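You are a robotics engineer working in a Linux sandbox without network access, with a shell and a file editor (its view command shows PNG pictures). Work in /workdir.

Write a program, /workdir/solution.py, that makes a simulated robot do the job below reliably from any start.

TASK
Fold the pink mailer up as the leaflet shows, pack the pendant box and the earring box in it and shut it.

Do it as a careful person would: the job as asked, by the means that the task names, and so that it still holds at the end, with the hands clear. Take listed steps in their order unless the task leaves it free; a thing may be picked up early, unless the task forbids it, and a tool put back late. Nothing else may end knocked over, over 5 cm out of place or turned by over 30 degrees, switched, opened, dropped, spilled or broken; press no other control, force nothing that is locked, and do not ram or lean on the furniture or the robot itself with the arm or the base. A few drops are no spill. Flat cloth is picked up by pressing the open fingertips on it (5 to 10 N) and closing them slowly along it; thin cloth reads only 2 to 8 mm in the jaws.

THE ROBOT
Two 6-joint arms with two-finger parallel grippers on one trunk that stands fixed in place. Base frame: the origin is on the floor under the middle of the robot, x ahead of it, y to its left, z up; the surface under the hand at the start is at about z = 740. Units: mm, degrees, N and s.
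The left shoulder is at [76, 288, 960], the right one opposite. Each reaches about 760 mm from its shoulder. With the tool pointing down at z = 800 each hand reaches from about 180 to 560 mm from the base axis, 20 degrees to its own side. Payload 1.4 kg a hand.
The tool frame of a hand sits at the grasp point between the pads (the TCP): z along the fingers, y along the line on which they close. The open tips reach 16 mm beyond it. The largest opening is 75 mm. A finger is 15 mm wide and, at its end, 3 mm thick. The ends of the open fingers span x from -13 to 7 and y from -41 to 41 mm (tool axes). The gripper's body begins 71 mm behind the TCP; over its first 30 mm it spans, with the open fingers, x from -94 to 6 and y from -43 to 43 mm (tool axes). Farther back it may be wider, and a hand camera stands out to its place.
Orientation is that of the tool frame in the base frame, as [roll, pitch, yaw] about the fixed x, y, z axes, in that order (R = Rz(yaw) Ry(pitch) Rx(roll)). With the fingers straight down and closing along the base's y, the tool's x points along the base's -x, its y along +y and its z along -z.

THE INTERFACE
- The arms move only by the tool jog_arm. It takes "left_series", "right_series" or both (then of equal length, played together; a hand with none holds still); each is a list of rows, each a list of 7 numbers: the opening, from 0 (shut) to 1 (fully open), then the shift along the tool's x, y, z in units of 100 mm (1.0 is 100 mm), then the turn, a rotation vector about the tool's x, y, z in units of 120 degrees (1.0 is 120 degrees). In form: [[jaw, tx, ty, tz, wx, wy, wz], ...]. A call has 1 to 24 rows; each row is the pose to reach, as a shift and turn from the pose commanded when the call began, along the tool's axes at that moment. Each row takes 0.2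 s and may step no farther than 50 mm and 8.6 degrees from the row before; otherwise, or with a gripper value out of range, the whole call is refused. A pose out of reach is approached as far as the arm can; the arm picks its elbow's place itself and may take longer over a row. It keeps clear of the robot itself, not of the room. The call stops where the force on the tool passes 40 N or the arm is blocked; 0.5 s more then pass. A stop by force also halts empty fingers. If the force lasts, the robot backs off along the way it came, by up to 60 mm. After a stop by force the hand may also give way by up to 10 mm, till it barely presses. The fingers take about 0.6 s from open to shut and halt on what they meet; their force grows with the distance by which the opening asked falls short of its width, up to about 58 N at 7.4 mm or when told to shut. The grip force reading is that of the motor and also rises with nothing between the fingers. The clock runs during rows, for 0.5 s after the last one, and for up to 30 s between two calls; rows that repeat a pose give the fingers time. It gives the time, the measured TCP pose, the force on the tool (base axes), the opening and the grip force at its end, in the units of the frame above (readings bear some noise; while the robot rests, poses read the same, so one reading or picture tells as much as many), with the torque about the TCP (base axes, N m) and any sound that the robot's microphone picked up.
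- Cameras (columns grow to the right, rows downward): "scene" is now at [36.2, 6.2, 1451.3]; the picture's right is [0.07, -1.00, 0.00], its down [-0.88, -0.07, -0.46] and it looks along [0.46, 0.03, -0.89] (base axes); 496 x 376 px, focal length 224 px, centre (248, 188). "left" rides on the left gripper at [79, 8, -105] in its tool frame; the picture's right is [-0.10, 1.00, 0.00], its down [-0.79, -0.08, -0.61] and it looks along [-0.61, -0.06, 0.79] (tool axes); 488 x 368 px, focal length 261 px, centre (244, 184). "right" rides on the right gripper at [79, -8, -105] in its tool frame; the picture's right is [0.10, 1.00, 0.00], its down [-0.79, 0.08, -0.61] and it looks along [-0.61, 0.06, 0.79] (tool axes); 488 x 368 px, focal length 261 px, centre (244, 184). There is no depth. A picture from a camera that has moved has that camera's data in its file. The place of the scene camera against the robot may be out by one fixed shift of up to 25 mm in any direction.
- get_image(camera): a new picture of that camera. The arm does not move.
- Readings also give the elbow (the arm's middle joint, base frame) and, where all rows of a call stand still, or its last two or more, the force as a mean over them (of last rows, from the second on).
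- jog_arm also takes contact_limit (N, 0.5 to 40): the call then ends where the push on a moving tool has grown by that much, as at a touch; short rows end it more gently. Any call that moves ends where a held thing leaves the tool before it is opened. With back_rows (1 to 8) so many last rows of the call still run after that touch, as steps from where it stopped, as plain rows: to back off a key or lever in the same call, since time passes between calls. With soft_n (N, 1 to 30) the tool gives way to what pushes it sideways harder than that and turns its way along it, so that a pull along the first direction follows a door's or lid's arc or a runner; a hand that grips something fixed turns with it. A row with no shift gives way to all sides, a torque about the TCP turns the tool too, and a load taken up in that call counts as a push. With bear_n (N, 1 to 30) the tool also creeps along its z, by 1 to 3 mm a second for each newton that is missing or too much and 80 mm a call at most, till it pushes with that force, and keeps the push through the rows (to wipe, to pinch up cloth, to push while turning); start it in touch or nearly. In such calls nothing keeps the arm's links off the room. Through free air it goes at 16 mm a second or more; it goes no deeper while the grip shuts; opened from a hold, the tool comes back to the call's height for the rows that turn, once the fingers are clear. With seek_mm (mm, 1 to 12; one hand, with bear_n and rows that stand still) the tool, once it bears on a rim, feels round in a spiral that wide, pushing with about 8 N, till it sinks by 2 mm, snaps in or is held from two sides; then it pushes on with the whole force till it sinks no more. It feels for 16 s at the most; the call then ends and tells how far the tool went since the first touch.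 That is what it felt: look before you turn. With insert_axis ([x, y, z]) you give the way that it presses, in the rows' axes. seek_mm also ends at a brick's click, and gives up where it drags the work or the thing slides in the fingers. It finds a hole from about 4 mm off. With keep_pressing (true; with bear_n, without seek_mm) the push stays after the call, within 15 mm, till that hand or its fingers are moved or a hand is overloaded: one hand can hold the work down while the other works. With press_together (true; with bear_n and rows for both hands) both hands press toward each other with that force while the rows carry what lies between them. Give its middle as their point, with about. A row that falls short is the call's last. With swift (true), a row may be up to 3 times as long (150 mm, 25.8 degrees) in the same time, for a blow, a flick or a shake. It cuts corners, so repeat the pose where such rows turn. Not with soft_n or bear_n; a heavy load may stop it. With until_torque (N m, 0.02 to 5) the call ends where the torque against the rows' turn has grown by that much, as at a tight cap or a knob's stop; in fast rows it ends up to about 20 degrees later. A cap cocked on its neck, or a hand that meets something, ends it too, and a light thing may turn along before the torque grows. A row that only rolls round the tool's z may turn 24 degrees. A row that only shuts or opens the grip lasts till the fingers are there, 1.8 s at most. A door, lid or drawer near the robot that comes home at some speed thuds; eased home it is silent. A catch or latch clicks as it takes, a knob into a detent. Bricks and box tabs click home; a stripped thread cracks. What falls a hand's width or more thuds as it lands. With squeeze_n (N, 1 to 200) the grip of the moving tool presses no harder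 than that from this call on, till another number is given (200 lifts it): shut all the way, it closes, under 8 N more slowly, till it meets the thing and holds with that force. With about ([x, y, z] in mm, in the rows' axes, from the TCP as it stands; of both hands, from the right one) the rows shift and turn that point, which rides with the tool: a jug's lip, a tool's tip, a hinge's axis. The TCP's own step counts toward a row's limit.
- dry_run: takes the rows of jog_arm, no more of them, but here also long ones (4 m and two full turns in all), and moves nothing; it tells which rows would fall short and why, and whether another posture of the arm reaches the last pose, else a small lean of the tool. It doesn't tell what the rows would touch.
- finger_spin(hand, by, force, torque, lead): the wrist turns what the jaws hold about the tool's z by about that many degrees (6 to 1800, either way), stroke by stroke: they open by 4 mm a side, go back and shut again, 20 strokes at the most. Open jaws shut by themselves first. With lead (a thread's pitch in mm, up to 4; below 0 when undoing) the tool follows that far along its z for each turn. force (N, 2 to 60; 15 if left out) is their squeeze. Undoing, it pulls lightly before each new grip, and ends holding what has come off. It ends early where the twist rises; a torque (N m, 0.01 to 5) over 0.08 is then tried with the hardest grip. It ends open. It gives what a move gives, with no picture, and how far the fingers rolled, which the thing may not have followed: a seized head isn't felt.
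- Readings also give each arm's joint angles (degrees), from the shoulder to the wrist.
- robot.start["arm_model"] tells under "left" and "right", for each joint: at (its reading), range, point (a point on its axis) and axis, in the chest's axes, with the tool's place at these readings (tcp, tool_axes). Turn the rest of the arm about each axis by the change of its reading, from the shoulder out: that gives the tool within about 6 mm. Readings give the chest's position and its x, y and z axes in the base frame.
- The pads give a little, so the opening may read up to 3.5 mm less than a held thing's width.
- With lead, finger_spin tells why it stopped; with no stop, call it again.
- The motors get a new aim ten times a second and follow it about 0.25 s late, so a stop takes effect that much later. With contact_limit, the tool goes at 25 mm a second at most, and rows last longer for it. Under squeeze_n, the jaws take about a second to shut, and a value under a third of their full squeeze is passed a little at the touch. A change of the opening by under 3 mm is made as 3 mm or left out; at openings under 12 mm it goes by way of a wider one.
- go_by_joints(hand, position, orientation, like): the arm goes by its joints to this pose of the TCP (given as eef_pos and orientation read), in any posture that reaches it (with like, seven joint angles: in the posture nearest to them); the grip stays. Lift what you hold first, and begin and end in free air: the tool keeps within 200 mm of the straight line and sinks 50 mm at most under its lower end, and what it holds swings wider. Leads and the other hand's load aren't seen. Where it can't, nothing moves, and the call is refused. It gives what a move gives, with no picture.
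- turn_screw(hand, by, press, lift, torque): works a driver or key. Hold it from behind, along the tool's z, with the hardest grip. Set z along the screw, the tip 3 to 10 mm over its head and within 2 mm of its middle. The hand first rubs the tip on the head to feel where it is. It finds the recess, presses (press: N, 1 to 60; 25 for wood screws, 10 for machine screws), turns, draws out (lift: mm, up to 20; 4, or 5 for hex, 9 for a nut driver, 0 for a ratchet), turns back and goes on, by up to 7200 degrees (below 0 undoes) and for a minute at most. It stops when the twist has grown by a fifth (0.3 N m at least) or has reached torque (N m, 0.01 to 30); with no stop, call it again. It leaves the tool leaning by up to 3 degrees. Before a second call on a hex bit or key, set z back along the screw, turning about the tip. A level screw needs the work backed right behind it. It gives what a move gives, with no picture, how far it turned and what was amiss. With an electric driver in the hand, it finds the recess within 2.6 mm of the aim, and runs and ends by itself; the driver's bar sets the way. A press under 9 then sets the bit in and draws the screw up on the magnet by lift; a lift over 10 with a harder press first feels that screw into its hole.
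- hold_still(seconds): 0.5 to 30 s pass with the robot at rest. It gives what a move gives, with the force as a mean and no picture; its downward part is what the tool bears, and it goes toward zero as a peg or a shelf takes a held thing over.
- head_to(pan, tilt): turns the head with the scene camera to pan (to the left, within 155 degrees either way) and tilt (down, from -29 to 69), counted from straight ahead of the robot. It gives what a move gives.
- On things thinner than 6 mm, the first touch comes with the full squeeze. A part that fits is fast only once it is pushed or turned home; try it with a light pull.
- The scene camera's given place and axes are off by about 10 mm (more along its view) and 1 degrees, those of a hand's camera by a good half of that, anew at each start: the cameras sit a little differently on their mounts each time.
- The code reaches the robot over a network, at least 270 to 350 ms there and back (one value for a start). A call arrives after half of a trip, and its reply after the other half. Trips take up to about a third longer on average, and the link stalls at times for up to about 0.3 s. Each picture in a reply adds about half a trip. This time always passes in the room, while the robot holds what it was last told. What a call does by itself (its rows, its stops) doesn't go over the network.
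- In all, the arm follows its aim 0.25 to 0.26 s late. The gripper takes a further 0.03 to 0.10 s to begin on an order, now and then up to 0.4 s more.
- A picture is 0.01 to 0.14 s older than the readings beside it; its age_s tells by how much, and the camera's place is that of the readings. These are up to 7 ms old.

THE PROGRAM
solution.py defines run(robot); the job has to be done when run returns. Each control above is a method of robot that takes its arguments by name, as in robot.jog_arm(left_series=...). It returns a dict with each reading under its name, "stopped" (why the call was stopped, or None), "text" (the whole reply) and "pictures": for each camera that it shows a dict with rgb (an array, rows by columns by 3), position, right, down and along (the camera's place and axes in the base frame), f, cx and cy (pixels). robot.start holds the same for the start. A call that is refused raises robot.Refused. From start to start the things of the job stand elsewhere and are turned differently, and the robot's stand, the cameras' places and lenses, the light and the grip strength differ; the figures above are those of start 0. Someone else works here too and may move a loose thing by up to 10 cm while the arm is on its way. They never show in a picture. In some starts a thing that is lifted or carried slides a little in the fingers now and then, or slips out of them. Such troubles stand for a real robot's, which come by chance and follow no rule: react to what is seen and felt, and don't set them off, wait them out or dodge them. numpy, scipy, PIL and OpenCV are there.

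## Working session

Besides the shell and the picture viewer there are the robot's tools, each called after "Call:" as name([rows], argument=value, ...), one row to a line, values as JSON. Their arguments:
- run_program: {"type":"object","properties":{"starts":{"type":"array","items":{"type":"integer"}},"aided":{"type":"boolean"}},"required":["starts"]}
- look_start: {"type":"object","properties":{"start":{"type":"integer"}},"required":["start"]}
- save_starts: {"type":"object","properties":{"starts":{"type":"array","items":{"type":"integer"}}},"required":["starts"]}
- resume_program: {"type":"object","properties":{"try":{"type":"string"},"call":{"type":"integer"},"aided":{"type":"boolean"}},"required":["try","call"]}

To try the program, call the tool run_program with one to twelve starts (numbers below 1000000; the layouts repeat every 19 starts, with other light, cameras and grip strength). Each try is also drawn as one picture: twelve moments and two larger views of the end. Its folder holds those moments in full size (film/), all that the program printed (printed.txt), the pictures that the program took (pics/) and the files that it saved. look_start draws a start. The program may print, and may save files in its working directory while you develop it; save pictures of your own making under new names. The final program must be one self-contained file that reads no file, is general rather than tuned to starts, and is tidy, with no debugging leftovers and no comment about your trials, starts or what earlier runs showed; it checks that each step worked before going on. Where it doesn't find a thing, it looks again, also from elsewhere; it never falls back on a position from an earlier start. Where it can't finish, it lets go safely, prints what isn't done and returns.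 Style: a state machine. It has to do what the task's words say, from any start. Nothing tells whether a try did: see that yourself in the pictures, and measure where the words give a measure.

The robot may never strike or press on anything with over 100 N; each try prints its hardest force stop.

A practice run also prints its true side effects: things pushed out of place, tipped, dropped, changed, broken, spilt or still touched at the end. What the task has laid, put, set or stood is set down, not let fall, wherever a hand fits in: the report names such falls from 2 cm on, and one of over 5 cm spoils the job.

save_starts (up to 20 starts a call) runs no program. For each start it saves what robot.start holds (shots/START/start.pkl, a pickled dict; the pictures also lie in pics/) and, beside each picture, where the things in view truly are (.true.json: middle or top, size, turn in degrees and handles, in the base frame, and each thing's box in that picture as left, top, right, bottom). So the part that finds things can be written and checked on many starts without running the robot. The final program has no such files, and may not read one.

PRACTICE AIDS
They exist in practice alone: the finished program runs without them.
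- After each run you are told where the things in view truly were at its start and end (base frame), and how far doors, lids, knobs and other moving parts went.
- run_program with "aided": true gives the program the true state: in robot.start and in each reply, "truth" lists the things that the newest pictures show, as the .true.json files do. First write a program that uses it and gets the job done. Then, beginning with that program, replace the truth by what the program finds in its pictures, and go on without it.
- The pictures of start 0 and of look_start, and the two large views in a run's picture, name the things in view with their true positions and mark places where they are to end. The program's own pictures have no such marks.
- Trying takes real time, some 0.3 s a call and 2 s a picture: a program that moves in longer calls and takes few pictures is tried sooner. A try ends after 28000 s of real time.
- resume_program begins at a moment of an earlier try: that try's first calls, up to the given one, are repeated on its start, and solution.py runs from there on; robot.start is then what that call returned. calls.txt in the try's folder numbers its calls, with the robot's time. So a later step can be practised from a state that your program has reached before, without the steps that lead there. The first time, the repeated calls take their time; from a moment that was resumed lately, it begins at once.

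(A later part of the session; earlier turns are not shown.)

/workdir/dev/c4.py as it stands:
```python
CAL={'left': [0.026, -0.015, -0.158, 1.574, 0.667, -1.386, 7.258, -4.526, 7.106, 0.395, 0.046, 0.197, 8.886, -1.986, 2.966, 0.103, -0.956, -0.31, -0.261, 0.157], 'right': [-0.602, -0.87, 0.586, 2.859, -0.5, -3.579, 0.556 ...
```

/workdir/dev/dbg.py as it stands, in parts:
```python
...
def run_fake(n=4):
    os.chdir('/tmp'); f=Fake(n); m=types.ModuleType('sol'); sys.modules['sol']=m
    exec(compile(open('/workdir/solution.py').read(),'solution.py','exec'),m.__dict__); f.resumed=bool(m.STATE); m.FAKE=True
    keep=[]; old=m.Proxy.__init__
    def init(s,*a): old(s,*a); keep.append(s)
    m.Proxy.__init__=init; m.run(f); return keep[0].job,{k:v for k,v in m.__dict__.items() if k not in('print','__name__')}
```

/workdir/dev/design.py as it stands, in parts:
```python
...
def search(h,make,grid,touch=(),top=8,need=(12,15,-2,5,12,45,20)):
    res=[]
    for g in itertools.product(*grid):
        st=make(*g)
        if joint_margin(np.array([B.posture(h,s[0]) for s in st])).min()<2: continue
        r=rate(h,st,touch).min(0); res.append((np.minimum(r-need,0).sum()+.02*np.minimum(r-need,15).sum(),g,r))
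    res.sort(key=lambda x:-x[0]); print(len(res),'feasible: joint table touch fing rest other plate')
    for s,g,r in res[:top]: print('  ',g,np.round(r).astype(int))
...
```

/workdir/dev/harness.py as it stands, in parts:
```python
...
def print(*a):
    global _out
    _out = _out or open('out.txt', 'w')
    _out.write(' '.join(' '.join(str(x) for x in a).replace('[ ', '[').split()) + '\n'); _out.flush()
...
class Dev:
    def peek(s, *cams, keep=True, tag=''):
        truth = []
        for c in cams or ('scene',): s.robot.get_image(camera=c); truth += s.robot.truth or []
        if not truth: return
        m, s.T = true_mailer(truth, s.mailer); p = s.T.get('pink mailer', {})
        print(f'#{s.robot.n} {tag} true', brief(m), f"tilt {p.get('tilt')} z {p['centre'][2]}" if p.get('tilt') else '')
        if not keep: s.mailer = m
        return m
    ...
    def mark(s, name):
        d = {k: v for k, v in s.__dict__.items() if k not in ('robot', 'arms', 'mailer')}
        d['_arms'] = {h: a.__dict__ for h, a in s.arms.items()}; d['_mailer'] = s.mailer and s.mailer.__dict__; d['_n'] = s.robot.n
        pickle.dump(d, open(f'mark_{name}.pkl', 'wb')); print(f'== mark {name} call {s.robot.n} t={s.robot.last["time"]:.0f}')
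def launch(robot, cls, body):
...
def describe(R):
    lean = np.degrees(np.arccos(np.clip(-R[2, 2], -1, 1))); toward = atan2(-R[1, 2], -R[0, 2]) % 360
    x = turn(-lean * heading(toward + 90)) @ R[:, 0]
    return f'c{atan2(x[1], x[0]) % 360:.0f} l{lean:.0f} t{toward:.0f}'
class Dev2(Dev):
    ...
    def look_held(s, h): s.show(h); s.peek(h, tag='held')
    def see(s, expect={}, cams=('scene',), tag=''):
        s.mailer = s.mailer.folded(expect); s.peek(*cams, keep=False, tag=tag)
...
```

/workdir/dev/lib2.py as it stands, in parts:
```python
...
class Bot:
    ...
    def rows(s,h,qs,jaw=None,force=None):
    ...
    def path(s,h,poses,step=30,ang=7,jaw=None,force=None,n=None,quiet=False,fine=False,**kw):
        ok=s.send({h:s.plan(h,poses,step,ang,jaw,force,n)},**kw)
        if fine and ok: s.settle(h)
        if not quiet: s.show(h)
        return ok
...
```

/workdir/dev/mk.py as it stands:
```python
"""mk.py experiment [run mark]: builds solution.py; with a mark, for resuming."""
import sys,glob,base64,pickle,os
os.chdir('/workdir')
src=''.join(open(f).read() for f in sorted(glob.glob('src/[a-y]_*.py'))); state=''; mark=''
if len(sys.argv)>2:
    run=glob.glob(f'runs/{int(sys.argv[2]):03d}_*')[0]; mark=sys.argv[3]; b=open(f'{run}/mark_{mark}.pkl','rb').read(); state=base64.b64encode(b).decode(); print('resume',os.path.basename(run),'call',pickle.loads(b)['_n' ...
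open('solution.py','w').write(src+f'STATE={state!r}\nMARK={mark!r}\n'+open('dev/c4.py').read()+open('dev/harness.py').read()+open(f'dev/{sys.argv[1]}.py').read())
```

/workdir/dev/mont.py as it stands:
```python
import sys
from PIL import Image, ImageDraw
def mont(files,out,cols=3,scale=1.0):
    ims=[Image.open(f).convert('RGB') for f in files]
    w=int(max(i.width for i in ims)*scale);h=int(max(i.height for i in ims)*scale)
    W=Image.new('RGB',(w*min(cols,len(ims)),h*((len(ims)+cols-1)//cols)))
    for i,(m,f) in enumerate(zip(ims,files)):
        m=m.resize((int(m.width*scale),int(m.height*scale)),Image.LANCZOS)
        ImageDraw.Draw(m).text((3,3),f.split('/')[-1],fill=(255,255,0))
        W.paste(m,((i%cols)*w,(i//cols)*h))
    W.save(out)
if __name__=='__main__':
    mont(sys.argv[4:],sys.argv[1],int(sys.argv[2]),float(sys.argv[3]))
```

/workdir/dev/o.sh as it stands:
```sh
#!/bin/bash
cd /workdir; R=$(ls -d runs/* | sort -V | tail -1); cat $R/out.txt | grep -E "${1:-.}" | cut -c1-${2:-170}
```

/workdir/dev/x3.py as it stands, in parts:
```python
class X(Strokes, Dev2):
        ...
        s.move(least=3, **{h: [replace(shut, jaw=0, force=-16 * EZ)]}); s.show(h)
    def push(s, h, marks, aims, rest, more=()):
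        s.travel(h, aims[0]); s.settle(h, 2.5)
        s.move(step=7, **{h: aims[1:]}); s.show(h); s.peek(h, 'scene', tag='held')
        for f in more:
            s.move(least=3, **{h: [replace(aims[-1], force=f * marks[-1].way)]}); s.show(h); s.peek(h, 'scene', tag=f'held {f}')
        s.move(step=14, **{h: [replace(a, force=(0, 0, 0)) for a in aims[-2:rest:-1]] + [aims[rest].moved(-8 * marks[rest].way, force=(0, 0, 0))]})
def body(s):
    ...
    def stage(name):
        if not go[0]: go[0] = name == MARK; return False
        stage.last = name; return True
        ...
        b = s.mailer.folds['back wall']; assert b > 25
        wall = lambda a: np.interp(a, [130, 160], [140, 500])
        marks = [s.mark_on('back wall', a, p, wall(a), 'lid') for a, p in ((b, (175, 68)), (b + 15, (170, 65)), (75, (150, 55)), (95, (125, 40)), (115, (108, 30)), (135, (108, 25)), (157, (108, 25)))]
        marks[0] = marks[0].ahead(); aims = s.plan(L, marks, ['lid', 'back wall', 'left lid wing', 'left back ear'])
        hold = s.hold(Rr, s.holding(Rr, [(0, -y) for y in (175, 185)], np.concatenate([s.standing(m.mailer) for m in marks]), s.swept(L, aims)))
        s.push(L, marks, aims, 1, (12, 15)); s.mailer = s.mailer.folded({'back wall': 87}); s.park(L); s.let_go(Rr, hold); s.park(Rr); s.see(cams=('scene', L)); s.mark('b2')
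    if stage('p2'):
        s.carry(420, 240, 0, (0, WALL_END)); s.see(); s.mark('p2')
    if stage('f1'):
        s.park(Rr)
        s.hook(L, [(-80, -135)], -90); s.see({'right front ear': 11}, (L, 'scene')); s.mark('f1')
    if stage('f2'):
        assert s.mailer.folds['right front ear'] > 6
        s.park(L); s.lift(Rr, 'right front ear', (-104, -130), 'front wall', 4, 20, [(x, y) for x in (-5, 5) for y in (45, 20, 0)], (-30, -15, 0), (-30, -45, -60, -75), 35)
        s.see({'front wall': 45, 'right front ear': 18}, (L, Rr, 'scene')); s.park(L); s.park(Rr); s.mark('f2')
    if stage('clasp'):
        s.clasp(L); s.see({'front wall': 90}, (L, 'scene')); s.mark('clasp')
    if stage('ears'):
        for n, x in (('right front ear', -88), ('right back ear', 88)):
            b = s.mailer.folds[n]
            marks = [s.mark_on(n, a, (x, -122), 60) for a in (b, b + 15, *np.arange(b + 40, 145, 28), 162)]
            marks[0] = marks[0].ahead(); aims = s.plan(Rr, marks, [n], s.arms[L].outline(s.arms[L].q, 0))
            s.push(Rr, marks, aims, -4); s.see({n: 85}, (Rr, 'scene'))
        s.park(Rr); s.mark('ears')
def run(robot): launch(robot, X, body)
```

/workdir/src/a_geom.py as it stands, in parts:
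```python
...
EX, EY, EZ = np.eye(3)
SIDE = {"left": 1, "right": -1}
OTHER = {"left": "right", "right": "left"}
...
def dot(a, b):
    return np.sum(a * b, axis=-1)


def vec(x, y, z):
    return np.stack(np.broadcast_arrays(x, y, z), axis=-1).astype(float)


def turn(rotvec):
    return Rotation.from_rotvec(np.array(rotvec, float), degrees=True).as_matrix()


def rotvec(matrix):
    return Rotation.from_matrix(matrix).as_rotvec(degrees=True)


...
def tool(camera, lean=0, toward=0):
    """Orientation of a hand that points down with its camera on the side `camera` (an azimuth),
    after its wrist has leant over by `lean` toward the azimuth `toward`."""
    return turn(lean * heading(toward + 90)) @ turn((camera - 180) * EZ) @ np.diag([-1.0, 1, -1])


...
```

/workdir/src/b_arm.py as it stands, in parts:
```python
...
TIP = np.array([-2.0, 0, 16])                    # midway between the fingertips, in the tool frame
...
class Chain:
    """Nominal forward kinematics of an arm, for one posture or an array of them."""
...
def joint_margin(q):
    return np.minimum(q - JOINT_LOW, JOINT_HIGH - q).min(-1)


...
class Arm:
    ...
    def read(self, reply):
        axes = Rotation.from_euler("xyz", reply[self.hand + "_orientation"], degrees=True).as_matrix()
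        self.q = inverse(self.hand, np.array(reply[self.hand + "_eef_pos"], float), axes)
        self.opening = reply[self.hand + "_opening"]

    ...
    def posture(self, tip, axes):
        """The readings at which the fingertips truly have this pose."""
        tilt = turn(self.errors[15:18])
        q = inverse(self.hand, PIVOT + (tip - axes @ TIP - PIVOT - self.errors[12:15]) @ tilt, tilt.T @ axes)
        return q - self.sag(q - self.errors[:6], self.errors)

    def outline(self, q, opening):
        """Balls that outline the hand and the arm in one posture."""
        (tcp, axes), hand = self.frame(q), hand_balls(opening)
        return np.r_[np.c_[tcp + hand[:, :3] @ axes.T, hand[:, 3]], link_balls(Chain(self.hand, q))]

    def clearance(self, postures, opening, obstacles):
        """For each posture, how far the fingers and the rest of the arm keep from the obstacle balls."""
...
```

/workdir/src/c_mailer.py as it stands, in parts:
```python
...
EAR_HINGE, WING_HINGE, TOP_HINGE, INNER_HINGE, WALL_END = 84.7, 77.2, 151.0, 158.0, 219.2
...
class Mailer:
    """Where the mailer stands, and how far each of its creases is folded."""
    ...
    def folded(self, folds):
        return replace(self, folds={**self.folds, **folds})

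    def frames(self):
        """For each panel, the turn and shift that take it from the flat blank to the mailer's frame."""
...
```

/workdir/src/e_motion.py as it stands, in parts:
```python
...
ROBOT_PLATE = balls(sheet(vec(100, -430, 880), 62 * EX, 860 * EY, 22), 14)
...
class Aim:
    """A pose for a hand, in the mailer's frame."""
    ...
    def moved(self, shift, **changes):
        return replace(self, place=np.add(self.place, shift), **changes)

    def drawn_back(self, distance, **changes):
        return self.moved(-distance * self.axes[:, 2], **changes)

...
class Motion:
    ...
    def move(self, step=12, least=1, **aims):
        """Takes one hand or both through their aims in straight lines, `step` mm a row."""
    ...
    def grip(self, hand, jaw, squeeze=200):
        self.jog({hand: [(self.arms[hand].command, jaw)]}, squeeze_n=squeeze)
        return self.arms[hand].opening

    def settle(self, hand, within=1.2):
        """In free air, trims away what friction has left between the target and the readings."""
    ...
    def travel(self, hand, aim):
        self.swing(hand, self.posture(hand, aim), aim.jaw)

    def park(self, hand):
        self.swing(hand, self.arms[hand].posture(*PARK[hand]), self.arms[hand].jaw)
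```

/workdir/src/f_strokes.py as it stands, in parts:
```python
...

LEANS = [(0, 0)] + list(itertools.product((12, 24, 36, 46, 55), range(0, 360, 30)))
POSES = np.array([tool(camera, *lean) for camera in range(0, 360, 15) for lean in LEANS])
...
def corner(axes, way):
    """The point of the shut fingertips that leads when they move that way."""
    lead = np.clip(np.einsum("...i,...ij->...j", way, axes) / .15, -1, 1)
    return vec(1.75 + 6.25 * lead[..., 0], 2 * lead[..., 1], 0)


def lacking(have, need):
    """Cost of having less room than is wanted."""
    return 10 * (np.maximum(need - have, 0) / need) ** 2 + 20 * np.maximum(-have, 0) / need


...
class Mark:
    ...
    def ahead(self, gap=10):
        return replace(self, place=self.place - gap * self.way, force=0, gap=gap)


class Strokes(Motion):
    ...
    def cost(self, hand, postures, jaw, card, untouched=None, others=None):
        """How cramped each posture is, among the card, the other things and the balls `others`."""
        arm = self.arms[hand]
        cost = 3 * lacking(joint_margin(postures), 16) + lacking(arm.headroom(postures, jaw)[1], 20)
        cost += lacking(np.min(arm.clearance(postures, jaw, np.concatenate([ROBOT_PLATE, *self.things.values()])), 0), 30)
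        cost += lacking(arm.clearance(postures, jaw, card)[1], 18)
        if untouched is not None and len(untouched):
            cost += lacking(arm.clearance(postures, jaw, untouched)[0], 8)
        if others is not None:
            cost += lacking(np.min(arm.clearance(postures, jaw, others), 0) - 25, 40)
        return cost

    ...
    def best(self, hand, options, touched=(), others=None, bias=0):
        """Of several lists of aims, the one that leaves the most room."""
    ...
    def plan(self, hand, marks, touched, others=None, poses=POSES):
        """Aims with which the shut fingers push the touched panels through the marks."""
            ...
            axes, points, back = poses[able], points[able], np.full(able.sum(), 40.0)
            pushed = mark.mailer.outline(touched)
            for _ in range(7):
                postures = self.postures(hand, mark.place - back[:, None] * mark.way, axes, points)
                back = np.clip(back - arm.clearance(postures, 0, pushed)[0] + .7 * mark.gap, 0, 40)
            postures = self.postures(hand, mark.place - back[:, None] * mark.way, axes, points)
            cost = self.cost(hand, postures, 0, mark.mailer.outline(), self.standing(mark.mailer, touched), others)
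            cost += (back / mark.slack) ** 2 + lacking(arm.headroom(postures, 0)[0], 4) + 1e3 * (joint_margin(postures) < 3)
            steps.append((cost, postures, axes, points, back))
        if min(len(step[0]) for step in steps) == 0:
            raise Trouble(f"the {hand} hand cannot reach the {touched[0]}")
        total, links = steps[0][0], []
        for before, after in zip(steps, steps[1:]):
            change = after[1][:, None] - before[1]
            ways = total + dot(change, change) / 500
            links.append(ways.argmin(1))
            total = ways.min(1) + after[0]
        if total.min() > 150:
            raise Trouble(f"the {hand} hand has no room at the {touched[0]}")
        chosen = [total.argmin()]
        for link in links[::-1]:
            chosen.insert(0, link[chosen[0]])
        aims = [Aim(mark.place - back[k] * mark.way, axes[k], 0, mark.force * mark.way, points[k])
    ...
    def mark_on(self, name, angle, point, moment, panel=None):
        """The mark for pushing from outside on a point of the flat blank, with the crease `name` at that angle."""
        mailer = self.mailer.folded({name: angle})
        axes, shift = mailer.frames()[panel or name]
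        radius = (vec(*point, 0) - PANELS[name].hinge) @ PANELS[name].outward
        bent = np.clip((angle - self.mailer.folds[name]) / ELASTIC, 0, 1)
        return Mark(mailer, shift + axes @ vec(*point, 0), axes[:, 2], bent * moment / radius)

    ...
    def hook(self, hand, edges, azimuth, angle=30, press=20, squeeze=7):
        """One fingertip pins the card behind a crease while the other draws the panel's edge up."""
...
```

```bash
cd /workdir; ls runs/033_start4/pics runs/033_start4/film | tr '\n' ' '; python3 dev/mont.py v/a.png 3 1 $(ls runs/033_start4/pics/*.png | sort -V | sed -n '3,4p;7,10p')
```

```text
runs/033_start4/film: 00_208s.png 01_220s.png 02_232s.png 03_246s.png 04_262s.png 05_276s.png 06_291s.png 07_294s.png 08_312s.png 09_313s.png 10_317s.png 11_323s.png  runs/033_start4/pics: 157_left.json 157_left.png 158_scene.json 158_scene.png 162_right.json 162_right.png 163_scene.json 163_scene.png 165_right.json 165_right.png 166_scene.json 166_scene.png 172_right.json 172_right.png 173_scene.json 173_scene.png 175_right.json 175_right.png 176_scene.json 176_scene.png 
```

View /workdir/v/a.png

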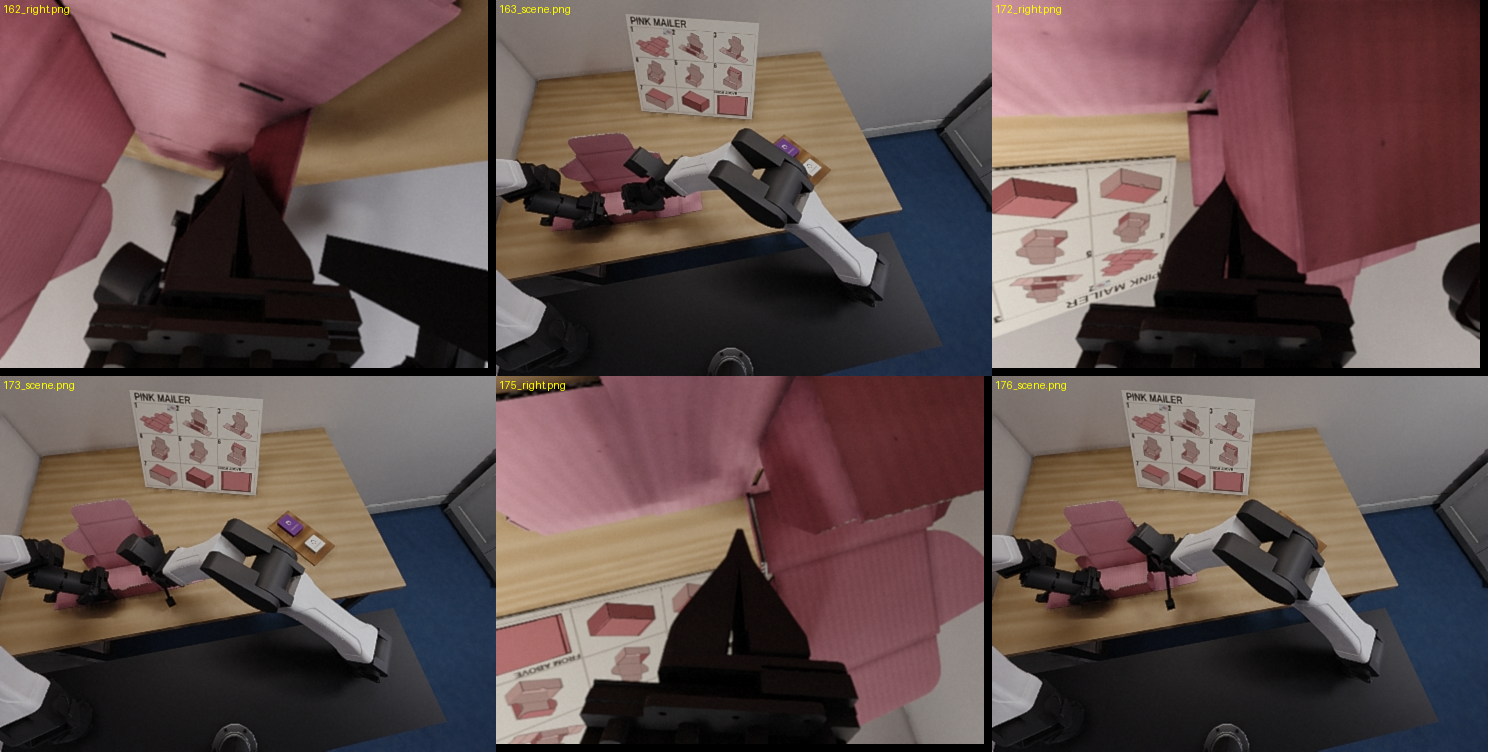

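```bash
cd /workdir; cat dev/dbg.py; cat > /tmp/t.py <<'E'
import sys; sys.path.insert(0,'/workdir/dev')
from dbg import *
s,G=run_fake(); globals().update(G)
s.mailer=Mailer(405.5,246.8,-1.3).folded({'front wall':92,'back wall':80,'right back ear':-18,'left back ear':-18,'right front ear':92,'left lid wing':20})
n='right back ear'; b=-18
marks = [s.mark_on(n, a, (88, -122), 60) for a in (b, b + 15, *np.arange(b + 40, 145, 28), 162)]
marks[0] = marks[0].ahead(); aims = s.plan(Rr, marks, [n], s.arms[L].outline(s.arms[L].q, 0))
Q=np.array([s.posture(Rr,a) for a in aims]); W=s.mailer.outline(['right lid wing'])
for a,b in zip(Q,Q[1:]):
    c=s.arms[Rr].clearance(np.linspace(a,b,5),0,W); sys.stdout.write(str(np.round(c).astype(int).tolist())+'\n')
E
python3 /tmp/t.py
```

```text
"""runs the fake, then leaves the job as J and its module's names in globals"""
import sys,os,types
sys.path.insert(0,'/workdir/dev')
from fake import Fake
def run_fake(n=4):
    os.chdir('/tmp'); f=Fake(n); m=types.ModuleType('sol'); sys.modules['sol']=m
    exec(compile(open('/workdir/solution.py').read(),'solution.py','exec'),m.__dict__); f.resumed=bool(m.STATE); m.FAKE=True
    keep=[]; old=m.Proxy.__init__
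    def init(s,*a): old(s,*a); keep.append(s)
    m.Proxy.__init__=init; m.run(f); return keep[0].job,{k:v for k,v in m.__dict__.items() if k not in('print','__name__')}
[[33, 34, 35, 36, 38], [20, 21, 23, 24, 26]]
[[38, 37, 36, 35, 35], [26, 26, 26, 25, 25]]
[[35, 27, 19, 12, 7], [25, 17, 12, 8, 17]]
[[7, 5, 12, 19, 28], [17, 15, 18, 25, 36]]
[[28, 29, 30, 30, 31], [36, 34, 32, 31, 29]]
[[31, 28, 25, 23, 22], [29, 26, 23, 20, 17]]
[[22, 20, 17, 16, 16], [17, 16, 16, 16, 16]]
```

```bash
cd /workdir; python3 - <<'E'
s=open('src/f_strokes.py').read()
s=s.replace("(12, 24, 36, 46, 55), range(0, 360, 30)","(12, 24, 36, 46, 55, 64), range(0, 360, 20)")
s=s.replace("cost += lacking(arm.clearance(postures, jaw, card)[1], 18)","cost += lacking(arm.clearance(postures, jaw, card)[1], 26)")
s=s.replace("lacking(arm.clearance(postures, jaw, untouched)[0], 8)","lacking(arm.clearance(postures, jaw, untouched)[0], 14)")
s=s.replace("""            steps.append((cost, postures, axes, points, back))""","""            kept = np.argsort(cost)[:500]
            steps.append([values[kept] for values in (cost, postures, axes, points, back)])""")
s=s.replace("dot(change, change) / 500","dot(change, change) / 300")
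open('src/f_strokes.py','w').write(s)
s=open('dev/x3.py').read()
s=s.replace("(('right front ear', -88), ('right back ear', 88))","(('right back ear', 73), ('right front ear', -80))")
s=s.replace("marks = [s.mark_on(n, a, (x, -122), 60) for a in (b, b + 15, *np.arange(b + 40, 145, 28), 162)]","marks = [s.mark_on(n, a, (x, -124), 35) for a in (b, *np.linspace(b + 15, 164, 10))]")
s=s.replace("s.push(Rr, marks, aims, -4)","s.push(Rr, marks, aims, -6)")
open('dev/x3.py','w').write(s)
E
python3 dev/mk.py x3 33 clasp && time python3 dev/fake.py && cat /tmp/out.txt | cut -c1-450 | grep -E "plan|Error|Trouble"
```

```text
resume 033_start4 call 121
fake end 11 calls 44 s
plan r cost [2. 0.7 0.4 0.2 0.3 0.2 0.8 1.7 2.2 3.9 3.7] ['c165 l55 t260', 'c165 l55 t260', 'c165 l55 t260', 'c165 l46 t240', 'c165 l46 t220', 'c180 l46 t220', 'c180 l46 t220', 'c180 l46 t220', 'c180 l46 t220', 'c180 l46 t200', 'c180 l46 t200'] jm [51 50 49 52 53 66 65 64 63 49 44] back [9 5 1 2 3 0 0 0 0 0 0]
plan r cost [0. 0. 0. 0. 0. 0.1 0.8 1.3 0.3 0.2 4.2] ['c285 l46 t280', 'c285 l46 t280', 'c285 l46 t280', 'c285 l46 t280', 'c285 l46 t280', 'c285 l46 t280', 'c285 l46 t280', 'c270 l46 t280', 'c270 l46 t280', 'c270 l46 t280', 'c285 l46 t280'] jm [53 53 53 53 53 53 54 52 52 52 55] back [0 1 0 0 0 0 0 1 1 2 7]
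real	0m5.276s
user	0m4.522s
sys	0m0.860s
```

Call:
resume_program(try="033_start4", call=121, aided=true)

```text
start 4: the program ran to its end; ended at 333 s after 20 calls; force stops 0; side effects: mailer is still touched; mailer front is still touched; picture: runs/034_start4/film.png
truly, at the start (base frame, mm): pink mailer middle [424.0, -25.0, 741.0], turned -105.0 degrees; pendant box middle [517.0, -282.0, 757.0], turned -56.0 degrees; pink mailer inside top [428.0, -26.0, 743.0], turned -105.0 degrees; earring box middle [430.0, -341.0, 757.0], turned -56.0 degrees; pink mailer left inner wall middle [472.0, 158.0, 741.0], turned to 0.0 degrees (shut 90.0, open 0.0); pink mailer left front ear middle [370.0, 101.0, 741.0], turned to -0.0 degrees (shut 90.0, open 0.0); pink mailer left wall top middle [463.0, 125.0, 741.0], turned to 0.0 degrees (shut 90.0, open 0.0); pink mailer left outer wall middle [454.0, 91.0, 741.0], turned to -0.0 degrees (shut 90.0, open 0.0); order board middle [476.0, -310.0, 744.0], turned -56.0 degrees; pink mailer right inner wall middle [376.0, -208.0, 741.0], turned to 0.0 degrees (shut 90.0, open 0.0); pink mailer right wall top middle [384.0, -175.0, 741.0], turned to 0.0 degrees (shut 90.0, open 0.0); pink mailer front wall middle [341.0, -3.0, 741.0], turned to 0.0 degrees (shut 90.0, open 0.0)
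truly, at the end (base frame, mm): pink mailer middle [406.0, 246.0, 741.0], turned -91.0 degrees; pendant box middle [517.0, -282.0, 757.0], turned -56.0 degrees; pink mailer inside top [410.0, 246.0, 743.0], turned -91.0 degrees; earring box middle [430.0, -341.0, 757.0], turned -56.0 degrees; pink mailer front wall middle [353.0, 248.0, 773.0], turned to 92.4 degrees (shut 90.0, open 0.0); pink mailer left front ear middle [356.0, 356.0, 772.0], turned to 0.1 degrees (shut 90.0, open 0.0); pink mailer left outer wall middle [409.0, 366.0, 742.0], turned to 0.1 degrees (shut 90.0, open 0.0); pink mailer left wall top middle [410.0, 401.0, 742.0], turned to 0.0 degrees (shut 90.0, open 0.0); pink mailer back wall middle [467.0, 245.0, 772.0], turned to 76.1 degrees (shut 90.0, open 0.0); pink mailer left back ear middle [477.0, 352.0, 769.0], turned to -18.4 degrees (shut 90.0, open 0.0); pink mailer right front ear middle [375.0, 162.0, 771.0], turned to 89.7 degrees (shut 90.0, open 0.0); pink mailer left inner wall middle [410.0, 435.0, 742.0], turned to -0.0 degrees (shut 90.0, open 0.0); pink mailer right back ear middle [442.0, 159.0, 776.0], turned to 86.8 degrees (shut 90.0, open 0.0); pink mailer left lid wing middle [482.0, 343.0, 856.0], turned to 20.2 degrees (shut 90.0, open 0.0); pink mailer lid middle [487.0, 244.0, 854.0], turned to 0.2 degrees (shut 90.0, open 0.0); pink mailer right outer wall middle [403.0, 126.0, 742.0], turned to 0.0 degrees (shut 90.0, open 0.0)
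truly, parts that move: pink mailer left inner wall turns from 90 (shut) to 0 (open) degrees: 0 at the start, 0 to 0 on the way, -0 at the end; pink mailer left front ear turns from 90 (shut) to 0 (open) degrees: -0 at the start, -0 to 0.1 on the way, 0.1 at the end; pink mailer left wall top turns from 90 (shut) to 0 (open) degrees: 0 at the start, 0 to 0.1 on the way, 0 at the end; pink mailer left outer wall turns from 90 (shut) to 0 (open) degrees: -0 at the start, -0 to 0.1 on the way, 0.1 at the end; pink mailer right inner wall turns from 90 (shut) to 0 (open) degrees: 0 at the start, 0 to 0.1 on the way, 0.1 at the end; pink mailer right wall top turns from 90 (shut) to 0 (open) degrees: 0 at the start, -0.1 to 0 on the way, -0.1 at the end; pink mailer front wall turns from 90 (shut) to 0 (open) degrees: 0 at the start, 0 to 92.4 on the way, 92.4 at the end; pink mailer left lid wing turns from 90 (shut) to 0 (open) degrees: 20.3 at the start, 20.2 to 20.3 on the way, 20.2 at the end
```

```bash
cd /workdir; dev/o.sh "^[^p]" 200
```

```text
125 r at [44.3 -47.3 18.2] err [2.1 1.4 -0.7] load [0.5 0. 0.2] op 0.0
#127 held true 405.6 246.6 -1.3 fw=92 bw=76 lbe=-18 lw=20 rfe=21 rbe=162
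#130 true 405.7 246.5 -1.3 fw=92 bw=76 lbe=-18 lw=20 rfe=21 rbe=87
134 r at [-31.9 -50.8 23.3] err [-0.8 1.1 -0.2] load [-1.1 -0.7 0.8] op 0.0
#136 held true 405.7 246.3 -1.4 fw=92 bw=76 lbe=-18 lw=20 rfe=161 rbe=87
#139 true 405.8 246.2 -1.4 fw=92 bw=76 lbe=-18 lw=20 rfe=90 rbe=87
== mark ears call 141 t=333
```

```bash
cd /workdir; python3 - <<'E'
s=open('dev/x3.py').read()
s=s.replace("def run(robot)","""    if stage('w1'):
        s.hook(Rr, [(0, -WALL_END)], -90); s.see({'right inner wall': 6}, (Rr, 'scene')); s.mark('w1')
    if stage('w2'):
        s.roll(Rr); s.see({}, (Rr, 'scene')); s.park(Rr); s.see({}, (Rr, 'scene')); s.mark('w2')
def run(robot)""")
s=s.replace("    def push(s,","""    def roll(s, h):
        k = SIDE[h]; names = [f'{h} {n}' for n in ('outer wall', 'wall top', 'inner wall')]; options = []
        for x, front in itertools.product((-10, 0), (20, 26, 32, 38)):
            def pose(out, share): return turn(-k * out * EX) @ tool(180, front * share, 180)
            def on(o, phi, r, out, share, jaw, force):
                axes, shift = s.mailer.folded(dict(zip(names, (o, phi / 2, phi / 2)))).frames()[names[2]]; a = pose(out, share)
                return Aim(shift + axes @ vec(x, k * (INNER_HINGE + r), 0), a, jaw, force * axes[:, 2], vec(2, -k * jaw / 2, 0))
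            a = pose(55, 0); low = corner(a, k * EY - EZ)
            aims = [Aim(vec(x, k * (WALL_END + 9), 0), a, 0, -2 * EZ, low), Aim(vec(x, k * (WALL_END - 18), 0), a, 0, -2 * EZ - 2 * k * EY, low)]
            aims += [on(o, 14, 42, out, sh, 0, .8) for o, out, sh in ((12, 55, 0), (30, 50, .3), (50, 42, .6), (70, 34, 1), (90, 26, 1))]
            aims += [on(90, phi, 44, out, 1, jaw, 2) for phi, out, jaw in ((40, 18, 25), (65, 8, 55), (90, 0, 74), (112, 0, 74), (135, 0, 74))]
            aims += [Aim(vec(x, k * 84.5, 26), pose(0, 1), 70, point=vec(2, 0, 0))]
            options.append(aims)
        o = s.arms[OTHER[h]]
        aims = s.best(h, options, names + [f'{h} front ear', f'{h} back ear'], o.outline(o.q, 0))
        s.travel(h, aims[0].moved(25 * EZ, force=(0, 0, 0))); s.move(**{h: [aims[0].moved(3 * EZ, force=(0, 0, 0))]}); s.settle(h, 2)
        s.move(step=5, least=2, **{h: aims[:2]}); s.look_held(h)
        s.move(step=10, **{h: aims[2:7]}); s.look_held(h)
        s.move(step=7, **{h: aims[7:10]}); s.look_held(h)
        s.move(step=6, **{h: aims[10:]}); s.look_held(h)
        for f in (10, 25): s.grip(h, 0, f); s.look_held(h); s.peek('scene')
        s.grip(h, 30); s.move(**{h: [replace(aims[-1], jaw=30).drawn_back(80)]})
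        s.mailer = s.mailer.folded(dict.fromkeys(names, 90))
    def push(s,""")
open('dev/x3.py','w').write(s)
E
python3 dev/mk.py x3 34 ears && time python3 dev/fake.py && cat /tmp/out.txt | cut -c1-450 | grep -E "plan|Error|Trouble"
```

```text
resume 034_start4 call 141
FAILED ^^^^^^^^^^^^^^^^^^^
  File "solution.py", line 728, in hook
    chosen = self.best(hand, options, bias=[(t / 15) ** 2 for *_, t in starts])
  File "solution.py", line 642, in best
    raise Trouble(f"the {hand} hand has no room for its stroke")
sol.Trouble: the right hand has no room for its stroke

fake end 0 calls 0 s
Traceback (most recent call last): File "solution.py", line 876, in launch try: body(job) ~~~~^^^^^ File "solution.py", line 992, in body s.hook(Rr, [(0, -WALL_END)], -90); s.see({'right inner wall': 6}, (Rr, 'scene')); s.mark('w1') ~~~~~~^^^^^^^^^^^^^^^^^^^^^^^^^^^ File "solution.py", line 728, in hook chosen = self.best(hand, options, bias=[(t / 15) ** 2 for *_, t in starts]) File "solution.py", line 642, in best raise Trouble(f"the {hand} hand
real	0m0.499s
user	0m0.591s
sys	0m0.057s
```

```bash
cd /workdir; cat > /tmp/t.py <<'E'
import sys; sys.path.insert(0,'/workdir/dev')
from dbg import *
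s,G=run_fake(); globals().update(G)
for lean in (0,10,20,30):
  for tilt in (-20,0,20,30):
    for cam in (180,0):
        ax=turn(-lean*EX)@turn(-tilt*EY)@tool(cam)
        q=s.posture(Rr,Aim(vec(0,-182,3+lean*.6),ax,70))
        if cam==180: sys.stdout.write(f'{lean} {tilt} {describe(ax)} {np.round(q)} {joint_margin(q):.0f} {np.round(s.arms[Rr].clearance(q[None],70,s.mailer.outline())).ravel()}\n')
E
python3 /tmp/t.py 2>&1 | tail -16
```

```text
0 -20 c180 l20 t0 [ 40. 106. -22. 109.  77.  43.] -44 [-0. 32.]
0 0 c180 l0 t180 [45. 71. 43. 63. 90. 49.] 21 [  0. -13.]
0 20 c180 l20 t180 [ 50.  54.  76.  34. 105.  53.] 54 [-1. 16.]
0 30 c180 l30 t180 [ 53.  49.  87.  22. 114.  54.] 64 [-1. 33.]
10 -20 c178 l22 t26 [ 42. 117. -44. 126.  83.  47.] -66 [10. 29.]
10 0 c180 l10 t90 [47. 91.  1. 92. 96. 52.] -21 [-1. -5.]
10 20 c182 l22 t154 [ 53.  62.  59.  51. 112.  54.] 37 [ 2. 16.]
10 30 c183 l31 t163 [ 56.  56.  72.  38. 120.  55.] 50 [ 2. 23.]
20 -20 c176 l28 t43 [ 44. 129. -68. 144.  89.  51.] -90 [44. 47.]
20 0 c180 l20 t90 [ 49. 105. -26. 113. 102.  55.] -48 [-3. 31.]
20 20 c184 l28 t137 [ 55.  78.  28.  76. 117.  56.] 6 [-0. 11.]
20 30 c185 l36 t149 [ 57.  66.  53.  57. 125.  56.] 31 [-0. 11.]
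30 -20 c175 l36 t54 [ 46. 141. -92. 163.  94.  56.] -114 [ 87. 113.]
30 0 c180 l30 t90 [ 51. 120. -54. 135. 108.  59.] -76 [33. 41.]
30 20 c185 l36 t126 [ 56.  99. -12. 105. 123.  59.] -34 [-0. 28.]
30 30 c188 l41 t139 [ 59.  89.   9.  89. 130.  58.] -13 [-1.  3.]
```

```bash
cd /workdir; python3 - <<'E'
s=open('dev/x3.py').read()
a=s.index("    if stage('w1')"); b=s.index("    if stage('w2')")
s=s[:a]+s[b:]
s=s.replace("""    if stage('f1'):
        s.park(Rr)
""","""    if stage('w1'):
        s.park(Rr); s.hook(L, [(0, -WALL_END), (-28.5, -222)], -90); s.see({'right inner wall': 6}, (L, 'scene')); s.mark('w1')
    if stage('f1'):
""")
open('dev/x3.py','w').write(s)
E
python3 dev/mk.py x3 29 p2 && time python3 dev/fake.py && cat /tmp/out.txt | cut -c1-450 | grep -E "plan|Error|Trouble"
```

```text
resume 029_start4 call 74
fake end 60 calls 169 s
plan l cost 1.9 ['c180 l20 t187', 'c185 l34 t128'] jm [68 47] [-28.5 -148. 3. ]
plan l cost 0.0 ['c180 l2 t270', 'c180 l28 t90'] jm [57 49] [-80. -61. 3.]
plan r cost 4.4 ['c173 l52 t251', 'c173 l52 t251', 'c173 l52 t251', 'c173 l52 t251', 'c164 l48 t253', 'c154 l43 t257', 'c143 l36 t266', 'c135 l31 t284', 'c129 l31 t318'] jm [44 46 47 47 39 31 24 21 17] [-104. -138. 5.]
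plan l cost 9.5 ['c180 l30 t180'] jm [39] [5. 20. 3.]
plan l cost 23.0 ['c90 l40 t90', 'c90 l40 t90'] jm [12 13] [-48. 45. 3.]
plan r cost [1.4 1.7 0.4 0.4 0. 0.1 1.6 1.4 1.8 3.4 4.5] ['c150 l46 t260', 'c150 l46 t260', 'c150 l46 t260', 'c150 l46 t260', 'c150 l46 t240', 'c150 l46 t220', 'c165 l46 t220', 'c180 l46 t220', 'c180 l46 t220', 'c180 l46 t200', 'c180 l46 t200'] jm [42 41 40 39 38 38 52 65 64 53 48] back [10 5 1 0 0 0 0 0 0 0 0]
plan r cost [0. 0.1 0. 0. 0.1 0.6 1.2 1.8 1.5 0.7 3.8] ['c285 l46 t280', 'c285 l46 t280', 'c285 l46 t280', 'c285 l46 t280', 'c285 l46 t280', 'c285 l46 t280', 'c285 l46 t280', 'c285 l46 t280', 'c285 l46 t280', 'c285 l46 t280', 'c285 l46 t280'] jm [52 52 52 52 52 52 53 53 53 54 55] back [1 2 1 0 0 0 0 2 4 4 6]
plan r cost 27.8 ['c180 l55 t270', 'c180 l55 t270', 'c180 l55 t270', 'c176 l51 t258', 'c173 l45 t243', 'c170 l45 t222', 'c172 l40 t215', 'c175 l36 t206', 'c178 l33 t193', 'c180 l32 t180', 'c180 l32 t180', 'c180 l32 t180', 'c180 l32 t180'] jm [39 41 41 54 60 56 56 50 34 17 22 29 29] [ 0. -228.2 0. ]
real	0m8.136s
user	0m7.053s
sys	0m1.213s
```

Call:
resume_program(try="029_start4", call=74, aided=true)

```text
start 4: the program ran to its end; ended at 253 s after 34 calls; force stops 0; side effects: mailer is still touched; picture: runs/035_start4/film.png
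truly, at the start (base frame, mm): pink mailer middle [424.0, -25.0, 741.0], turned -105.0 degrees; pendant box middle [517.0, -282.0, 757.0], turned -56.0 degrees; pink mailer inside top [428.0, -26.0, 743.0], turned -105.0 degrees; earring box middle [430.0, -341.0, 757.0], turned -56.0 degrees; pink mailer left inner wall middle [472.0, 158.0, 741.0], turned to 0.0 degrees (shut 90.0, open 0.0); pink mailer left front ear middle [370.0, 101.0, 741.0], turned to -0.0 degrees (shut 90.0, open 0.0); pink mailer left wall top middle [463.0, 125.0, 741.0], turned to 0.0 degrees (shut 90.0, open 0.0); pink mailer left outer wall middle [454.0, 91.0, 741.0], turned to -0.0 degrees (shut 90.0, open 0.0); order board middle [476.0, -310.0, 744.0], turned -56.0 degrees; pink mailer right inner wall middle [376.0, -208.0, 741.0], turned to 0.0 degrees (shut 90.0, open 0.0); pink mailer right wall top middle [384.0, -175.0, 741.0], turned to 0.0 degrees (shut 90.0, open 0.0); pink mailer front wall middle [341.0, -3.0, 741.0], turned to 0.0 degrees (shut 90.0, open 0.0)
truly, at the end (base frame, mm): pink mailer middle [411.0, 244.0, 741.0], turned -92.0 degrees; pendant box middle [517.0, -282.0, 757.0], turned -56.0 degrees; pink mailer inside top [415.0, 244.0, 743.0], turned -92.0 degrees; pink mailer back wall middle [470.0, 243.0, 773.0], turned to 80.3 degrees (shut 90.0, open 0.0); pink mailer right front ear middle [323.0, 138.0, 744.0], turned to 6.9 degrees (shut 90.0, open 0.0); pink mailer front wall middle [326.0, 247.0, 741.0], turned to 0.0 degrees (shut 90.0, open 0.0); pink mailer left outer wall middle [414.0, 364.0, 742.0], turned to 0.1 degrees (shut 90.0, open 0.0); pink mailer right wall top middle [406.0, 90.0, 742.0], turned to -0.1 degrees (shut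 90.0, open 0.0); pink mailer right inner wall middle [405.0, 56.0, 746.0], turned to 7.6 degrees (shut 90.0, open 0.0); pink mailer left back ear middle [480.0, 350.0, 770.0], turned to -18.5 degrees (shut 90.0, open 0.0); pink mailer right outer wall middle [407.0, 124.0, 742.0], turned to 0.1 degrees (shut 90.0, open 0.0); pink mailer lid middle [484.0, 242.0, 855.0], turned to 0.3 degrees (shut 90.0, open 0.0); pink mailer left front ear middle [330.0, 355.0, 742.0], turned to 0.1 degrees (shut 90.0, open 0.0); pink mailer left wall top middle [415.0, 399.0, 742.0], turned to 0.1 degrees (shut 90.0, open 0.0); pink mailer left lid wing middle [479.0, 341.0, 857.0], turned to 20.3 degrees (shut 90.0, open 0.0); pink mailer right back ear middle [474.0, 135.0, 770.0], turned to -18.5 degrees (shut 90.0, open 0.0)
truly, parts that move: pink mailer left inner wall turns from 90 (shut) to 0 (open) degrees: 0 at the start, 0 to 0 on the way, 0 at the end; pink mailer left front ear turns from 90 (shut) to 0 (open) degrees: -0 at the start, -0 to 0.1 on the way, 0.1 at the end; pink mailer left wall top turns from 90 (shut) to 0 (open) degrees: 0 at the start, 0 to 0.1 on the way, 0.1 at the end; pink mailer left outer wall turns from 90 (shut) to 0 (open) degrees: -0 at the start, -0 to 0.2 on the way, 0.1 at the end; pink mailer right inner wall turns from 90 (shut) to 0 (open) degrees: 0 at the start, -0.1 to 26.3 on the way, 7.6 at the end; pink mailer right wall top turns from 90 (shut) to 0 (open) degrees: 0 at the start, -0.8 to 4.7 on the way, -0.1 at the end; pink mailer front wall turns from 90 (shut) to 0 (open) degrees: 0 at the start, 0 to 0.1 on the way, 0 at the end; pink mailer right outer wall turns from 90 (shut) to 0 (open) degrees: 0 at the start, -0.2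 to 0.1 on the way, 0.1 at the end
FAILED self.take(self.robot.jog_arm(**arguments, **options))
    ~~~~~~~~~^^^^^^^^^^^^^^^^^^^^^^^^^^^^^^^^^^^^^^^^^^^^
  File "solution.py", line 452, in take
    raise Trouble(f"an arm stopped: {reply['stopped'] or 'it fell short of its aim'}")
<run_path>.Trouble: an arm stopped: it fell short of its aim
```

```bash
cd /workdir; dev/o.sh "^[^p]" 200
```

```text
79 l at [-22.3 -182.9 5.7] err [-1.3 -0.9 0.2] load [0.2 3.5 -2.3] op 72.4
81 l at [-25. -185. 1.3] err [-2.3 -2.2 -2.9] load [ 0.7 -1.5 -21.4] op 70.7
82 l at [-30.1 -174.5 15.3] err [-7.4 1.2 -6.4] load [-2. 2.6 -12.5] op 61.9
#83 held true 408.9 240.2 -1.0 bw=80 lbe=-18 lw=20 rbe=-18 rwt=5 riw=26
#87 true 409.4 243.0 -1.4 bw=80 lbe=-18 lw=20 rbe=-18 riw=8
== mark w1 call 87 t=208
94 l at [-78.7 -95.8 3.2] err [-0.4 -0.9 0.5] load [0.1 3.2 -2.8] op 75.1
96 l at [-77.8 -97.9 -0.1] err [1.1 -2.1 -1.6] load [ 0.2 -1.9 -20. ] op 69.4
97 l at [-77.3 -86. 12.9] err [1.7 3.6 -6.1] load [ 0.5 -0.9 -15.5] op 52.0
#98 held true 410.7 244.3 -1.7 bw=80 lbe=-18 lw=20 rfe=7 rbe=-18 riw=8
#102 true 410.7 244.2 -1.7 bw=80 lbe=-18 lw=20 rfe=7 rbe=-18 riw=8
== mark f1 call 102 t=232
TEXT 108 None None ["right hand out of reach, approached as far as the arm can: row 3 (row 3: the arm would meet the robot's body; short by 8.0 mm and 1.0 degrees)"]
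n pinch self.travel(hand, aims[0].drawn_back(12).moved(12 * EZ)) ~~~~~~~~~~~^^^^^^^^^^^^^^^^^^^^^^^^^^^^^^^^^^^^^^^^^^^^^ File "solution.py", line 568, in travel self.swing(hand, self.posture(hand, ai
```

```bash
cd /workdir; tail -4 runs/035_start4/calls.txt | cut -c1-400; python3 dev/mont.py v/a.png 3 1 runs/035_start4/film/1[01]*.png $(ls runs/035_start4/pics/*left.png | sort -V | sed -n '3p'); grep plan runs/035_start4/out.txt | cut -c1-300
```

```text
105 243.3 s jog_arm
106 245.4 s jog_arm
107 251.2 s jog_arm
108 252.7 s jog_arm
plan l cost 1.9 ['c180 l20 t187', 'c185 l34 t128'] jm [68 47] [-28.5 -148. 3. ]
plan l cost 0.0 ['c180 l2 t270', 'c180 l28 t90'] jm [57 49] [-80. -61. 3.]
plan r cost 4.5 ['c173 l52 t251', 'c173 l52 t251', 'c173 l52 t251', 'c173 l52 t251', 'c164 l48 t253', 'c154 l43 t257', 'c143 l36 t266', 'c135 l31 t284', 'c129 l31 t318'] jm [44 47 45 46 38 29 22 18 15] [-104. -138. 5.]
plan l cost 9.2 ['c180 l30 t180'] jm [39] [5. 20. 3.]
```

View /workdir/v/a.png

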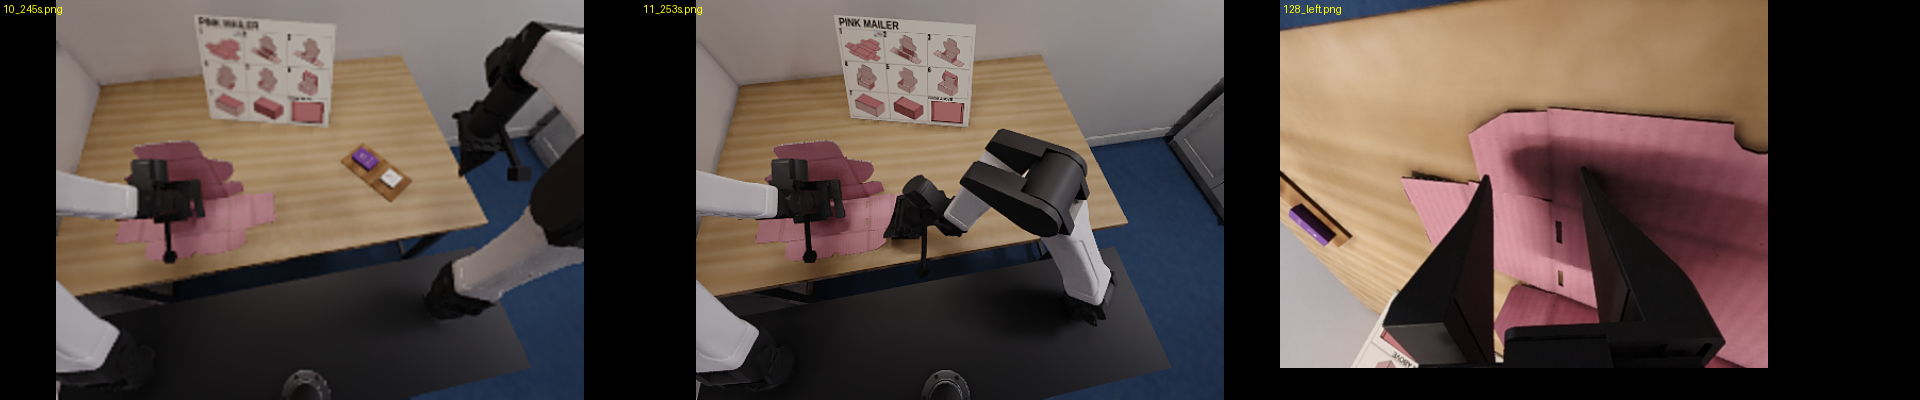

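```bash
cd /workdir; cat > dev/x4.py <<'E'
import re
FAKE = False
class X(Strokes, Dev2): pass
def body(s):
    s.mailer = None
    for h in SIDE: s.park(h)
    for h, k in (('right', -1), ('left', 1)):
      a = s.arms[h]; st = Chain(h, a.command)
      for y, z, ax in [(100, 750, (173, 52, 251)), (100, 770, (173, 52, 251)), (100, 800, (173, 52, 251)), (100, 750, (180, 50, 270)), (0, 750, (180, 0, 0)), (0, 780, (180, 0, 0)), (0, 820, (180, 0, 0)), (-200, 750, (180, 0, 0)),(-200, 750, (180, 30, 180)), (-200, 750, (270, 30, 180)), (-200, 750, (270, 50, 180)), (-100, 750, (270, 50, 220)), (-100, 790, (270, 60, 200)), (-240, 750, (180, 50, 270)), (-240, 800, (180, 45, 180))][:15 if k < 0 else 0]:
        R = tool(*ax); rows = []; xs = np.arange(440, 170, -12)
        for x in xs: rows.append([0, *((vec(x, y, z) - R @ TIP - st.tcp) @ st.axes / 100), *(rotvec(st.axes.T @ R) / 120)])
        t = s.robot.dry_run(**{h + '_series': rows})['text']; m = re.search(r"row (\d+): ([^;]*); short by ([\d.]+)", t)
        if not m: print(y, z, ax, t[:150]); continue
        x = xs[int(m[1]) - 1] + float(m[3]); q = a.posture(vec(x, y, z), R); c = Chain(h, q)
        print(y, z, ax, 'x', round(x), m[2][-22:], 'clear', np.ravel(a.clearance(q[None], 0, ROBOT_PLATE)), 'cam', c.tcp + c.axes @ [81, 0, -108], 'wrist', c.wrist, 'knuckle', c.knuckle)
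def run(robot): launch(robot, X, body)
E
python3 dev/mk.py x4
```

```text
(no output)
```

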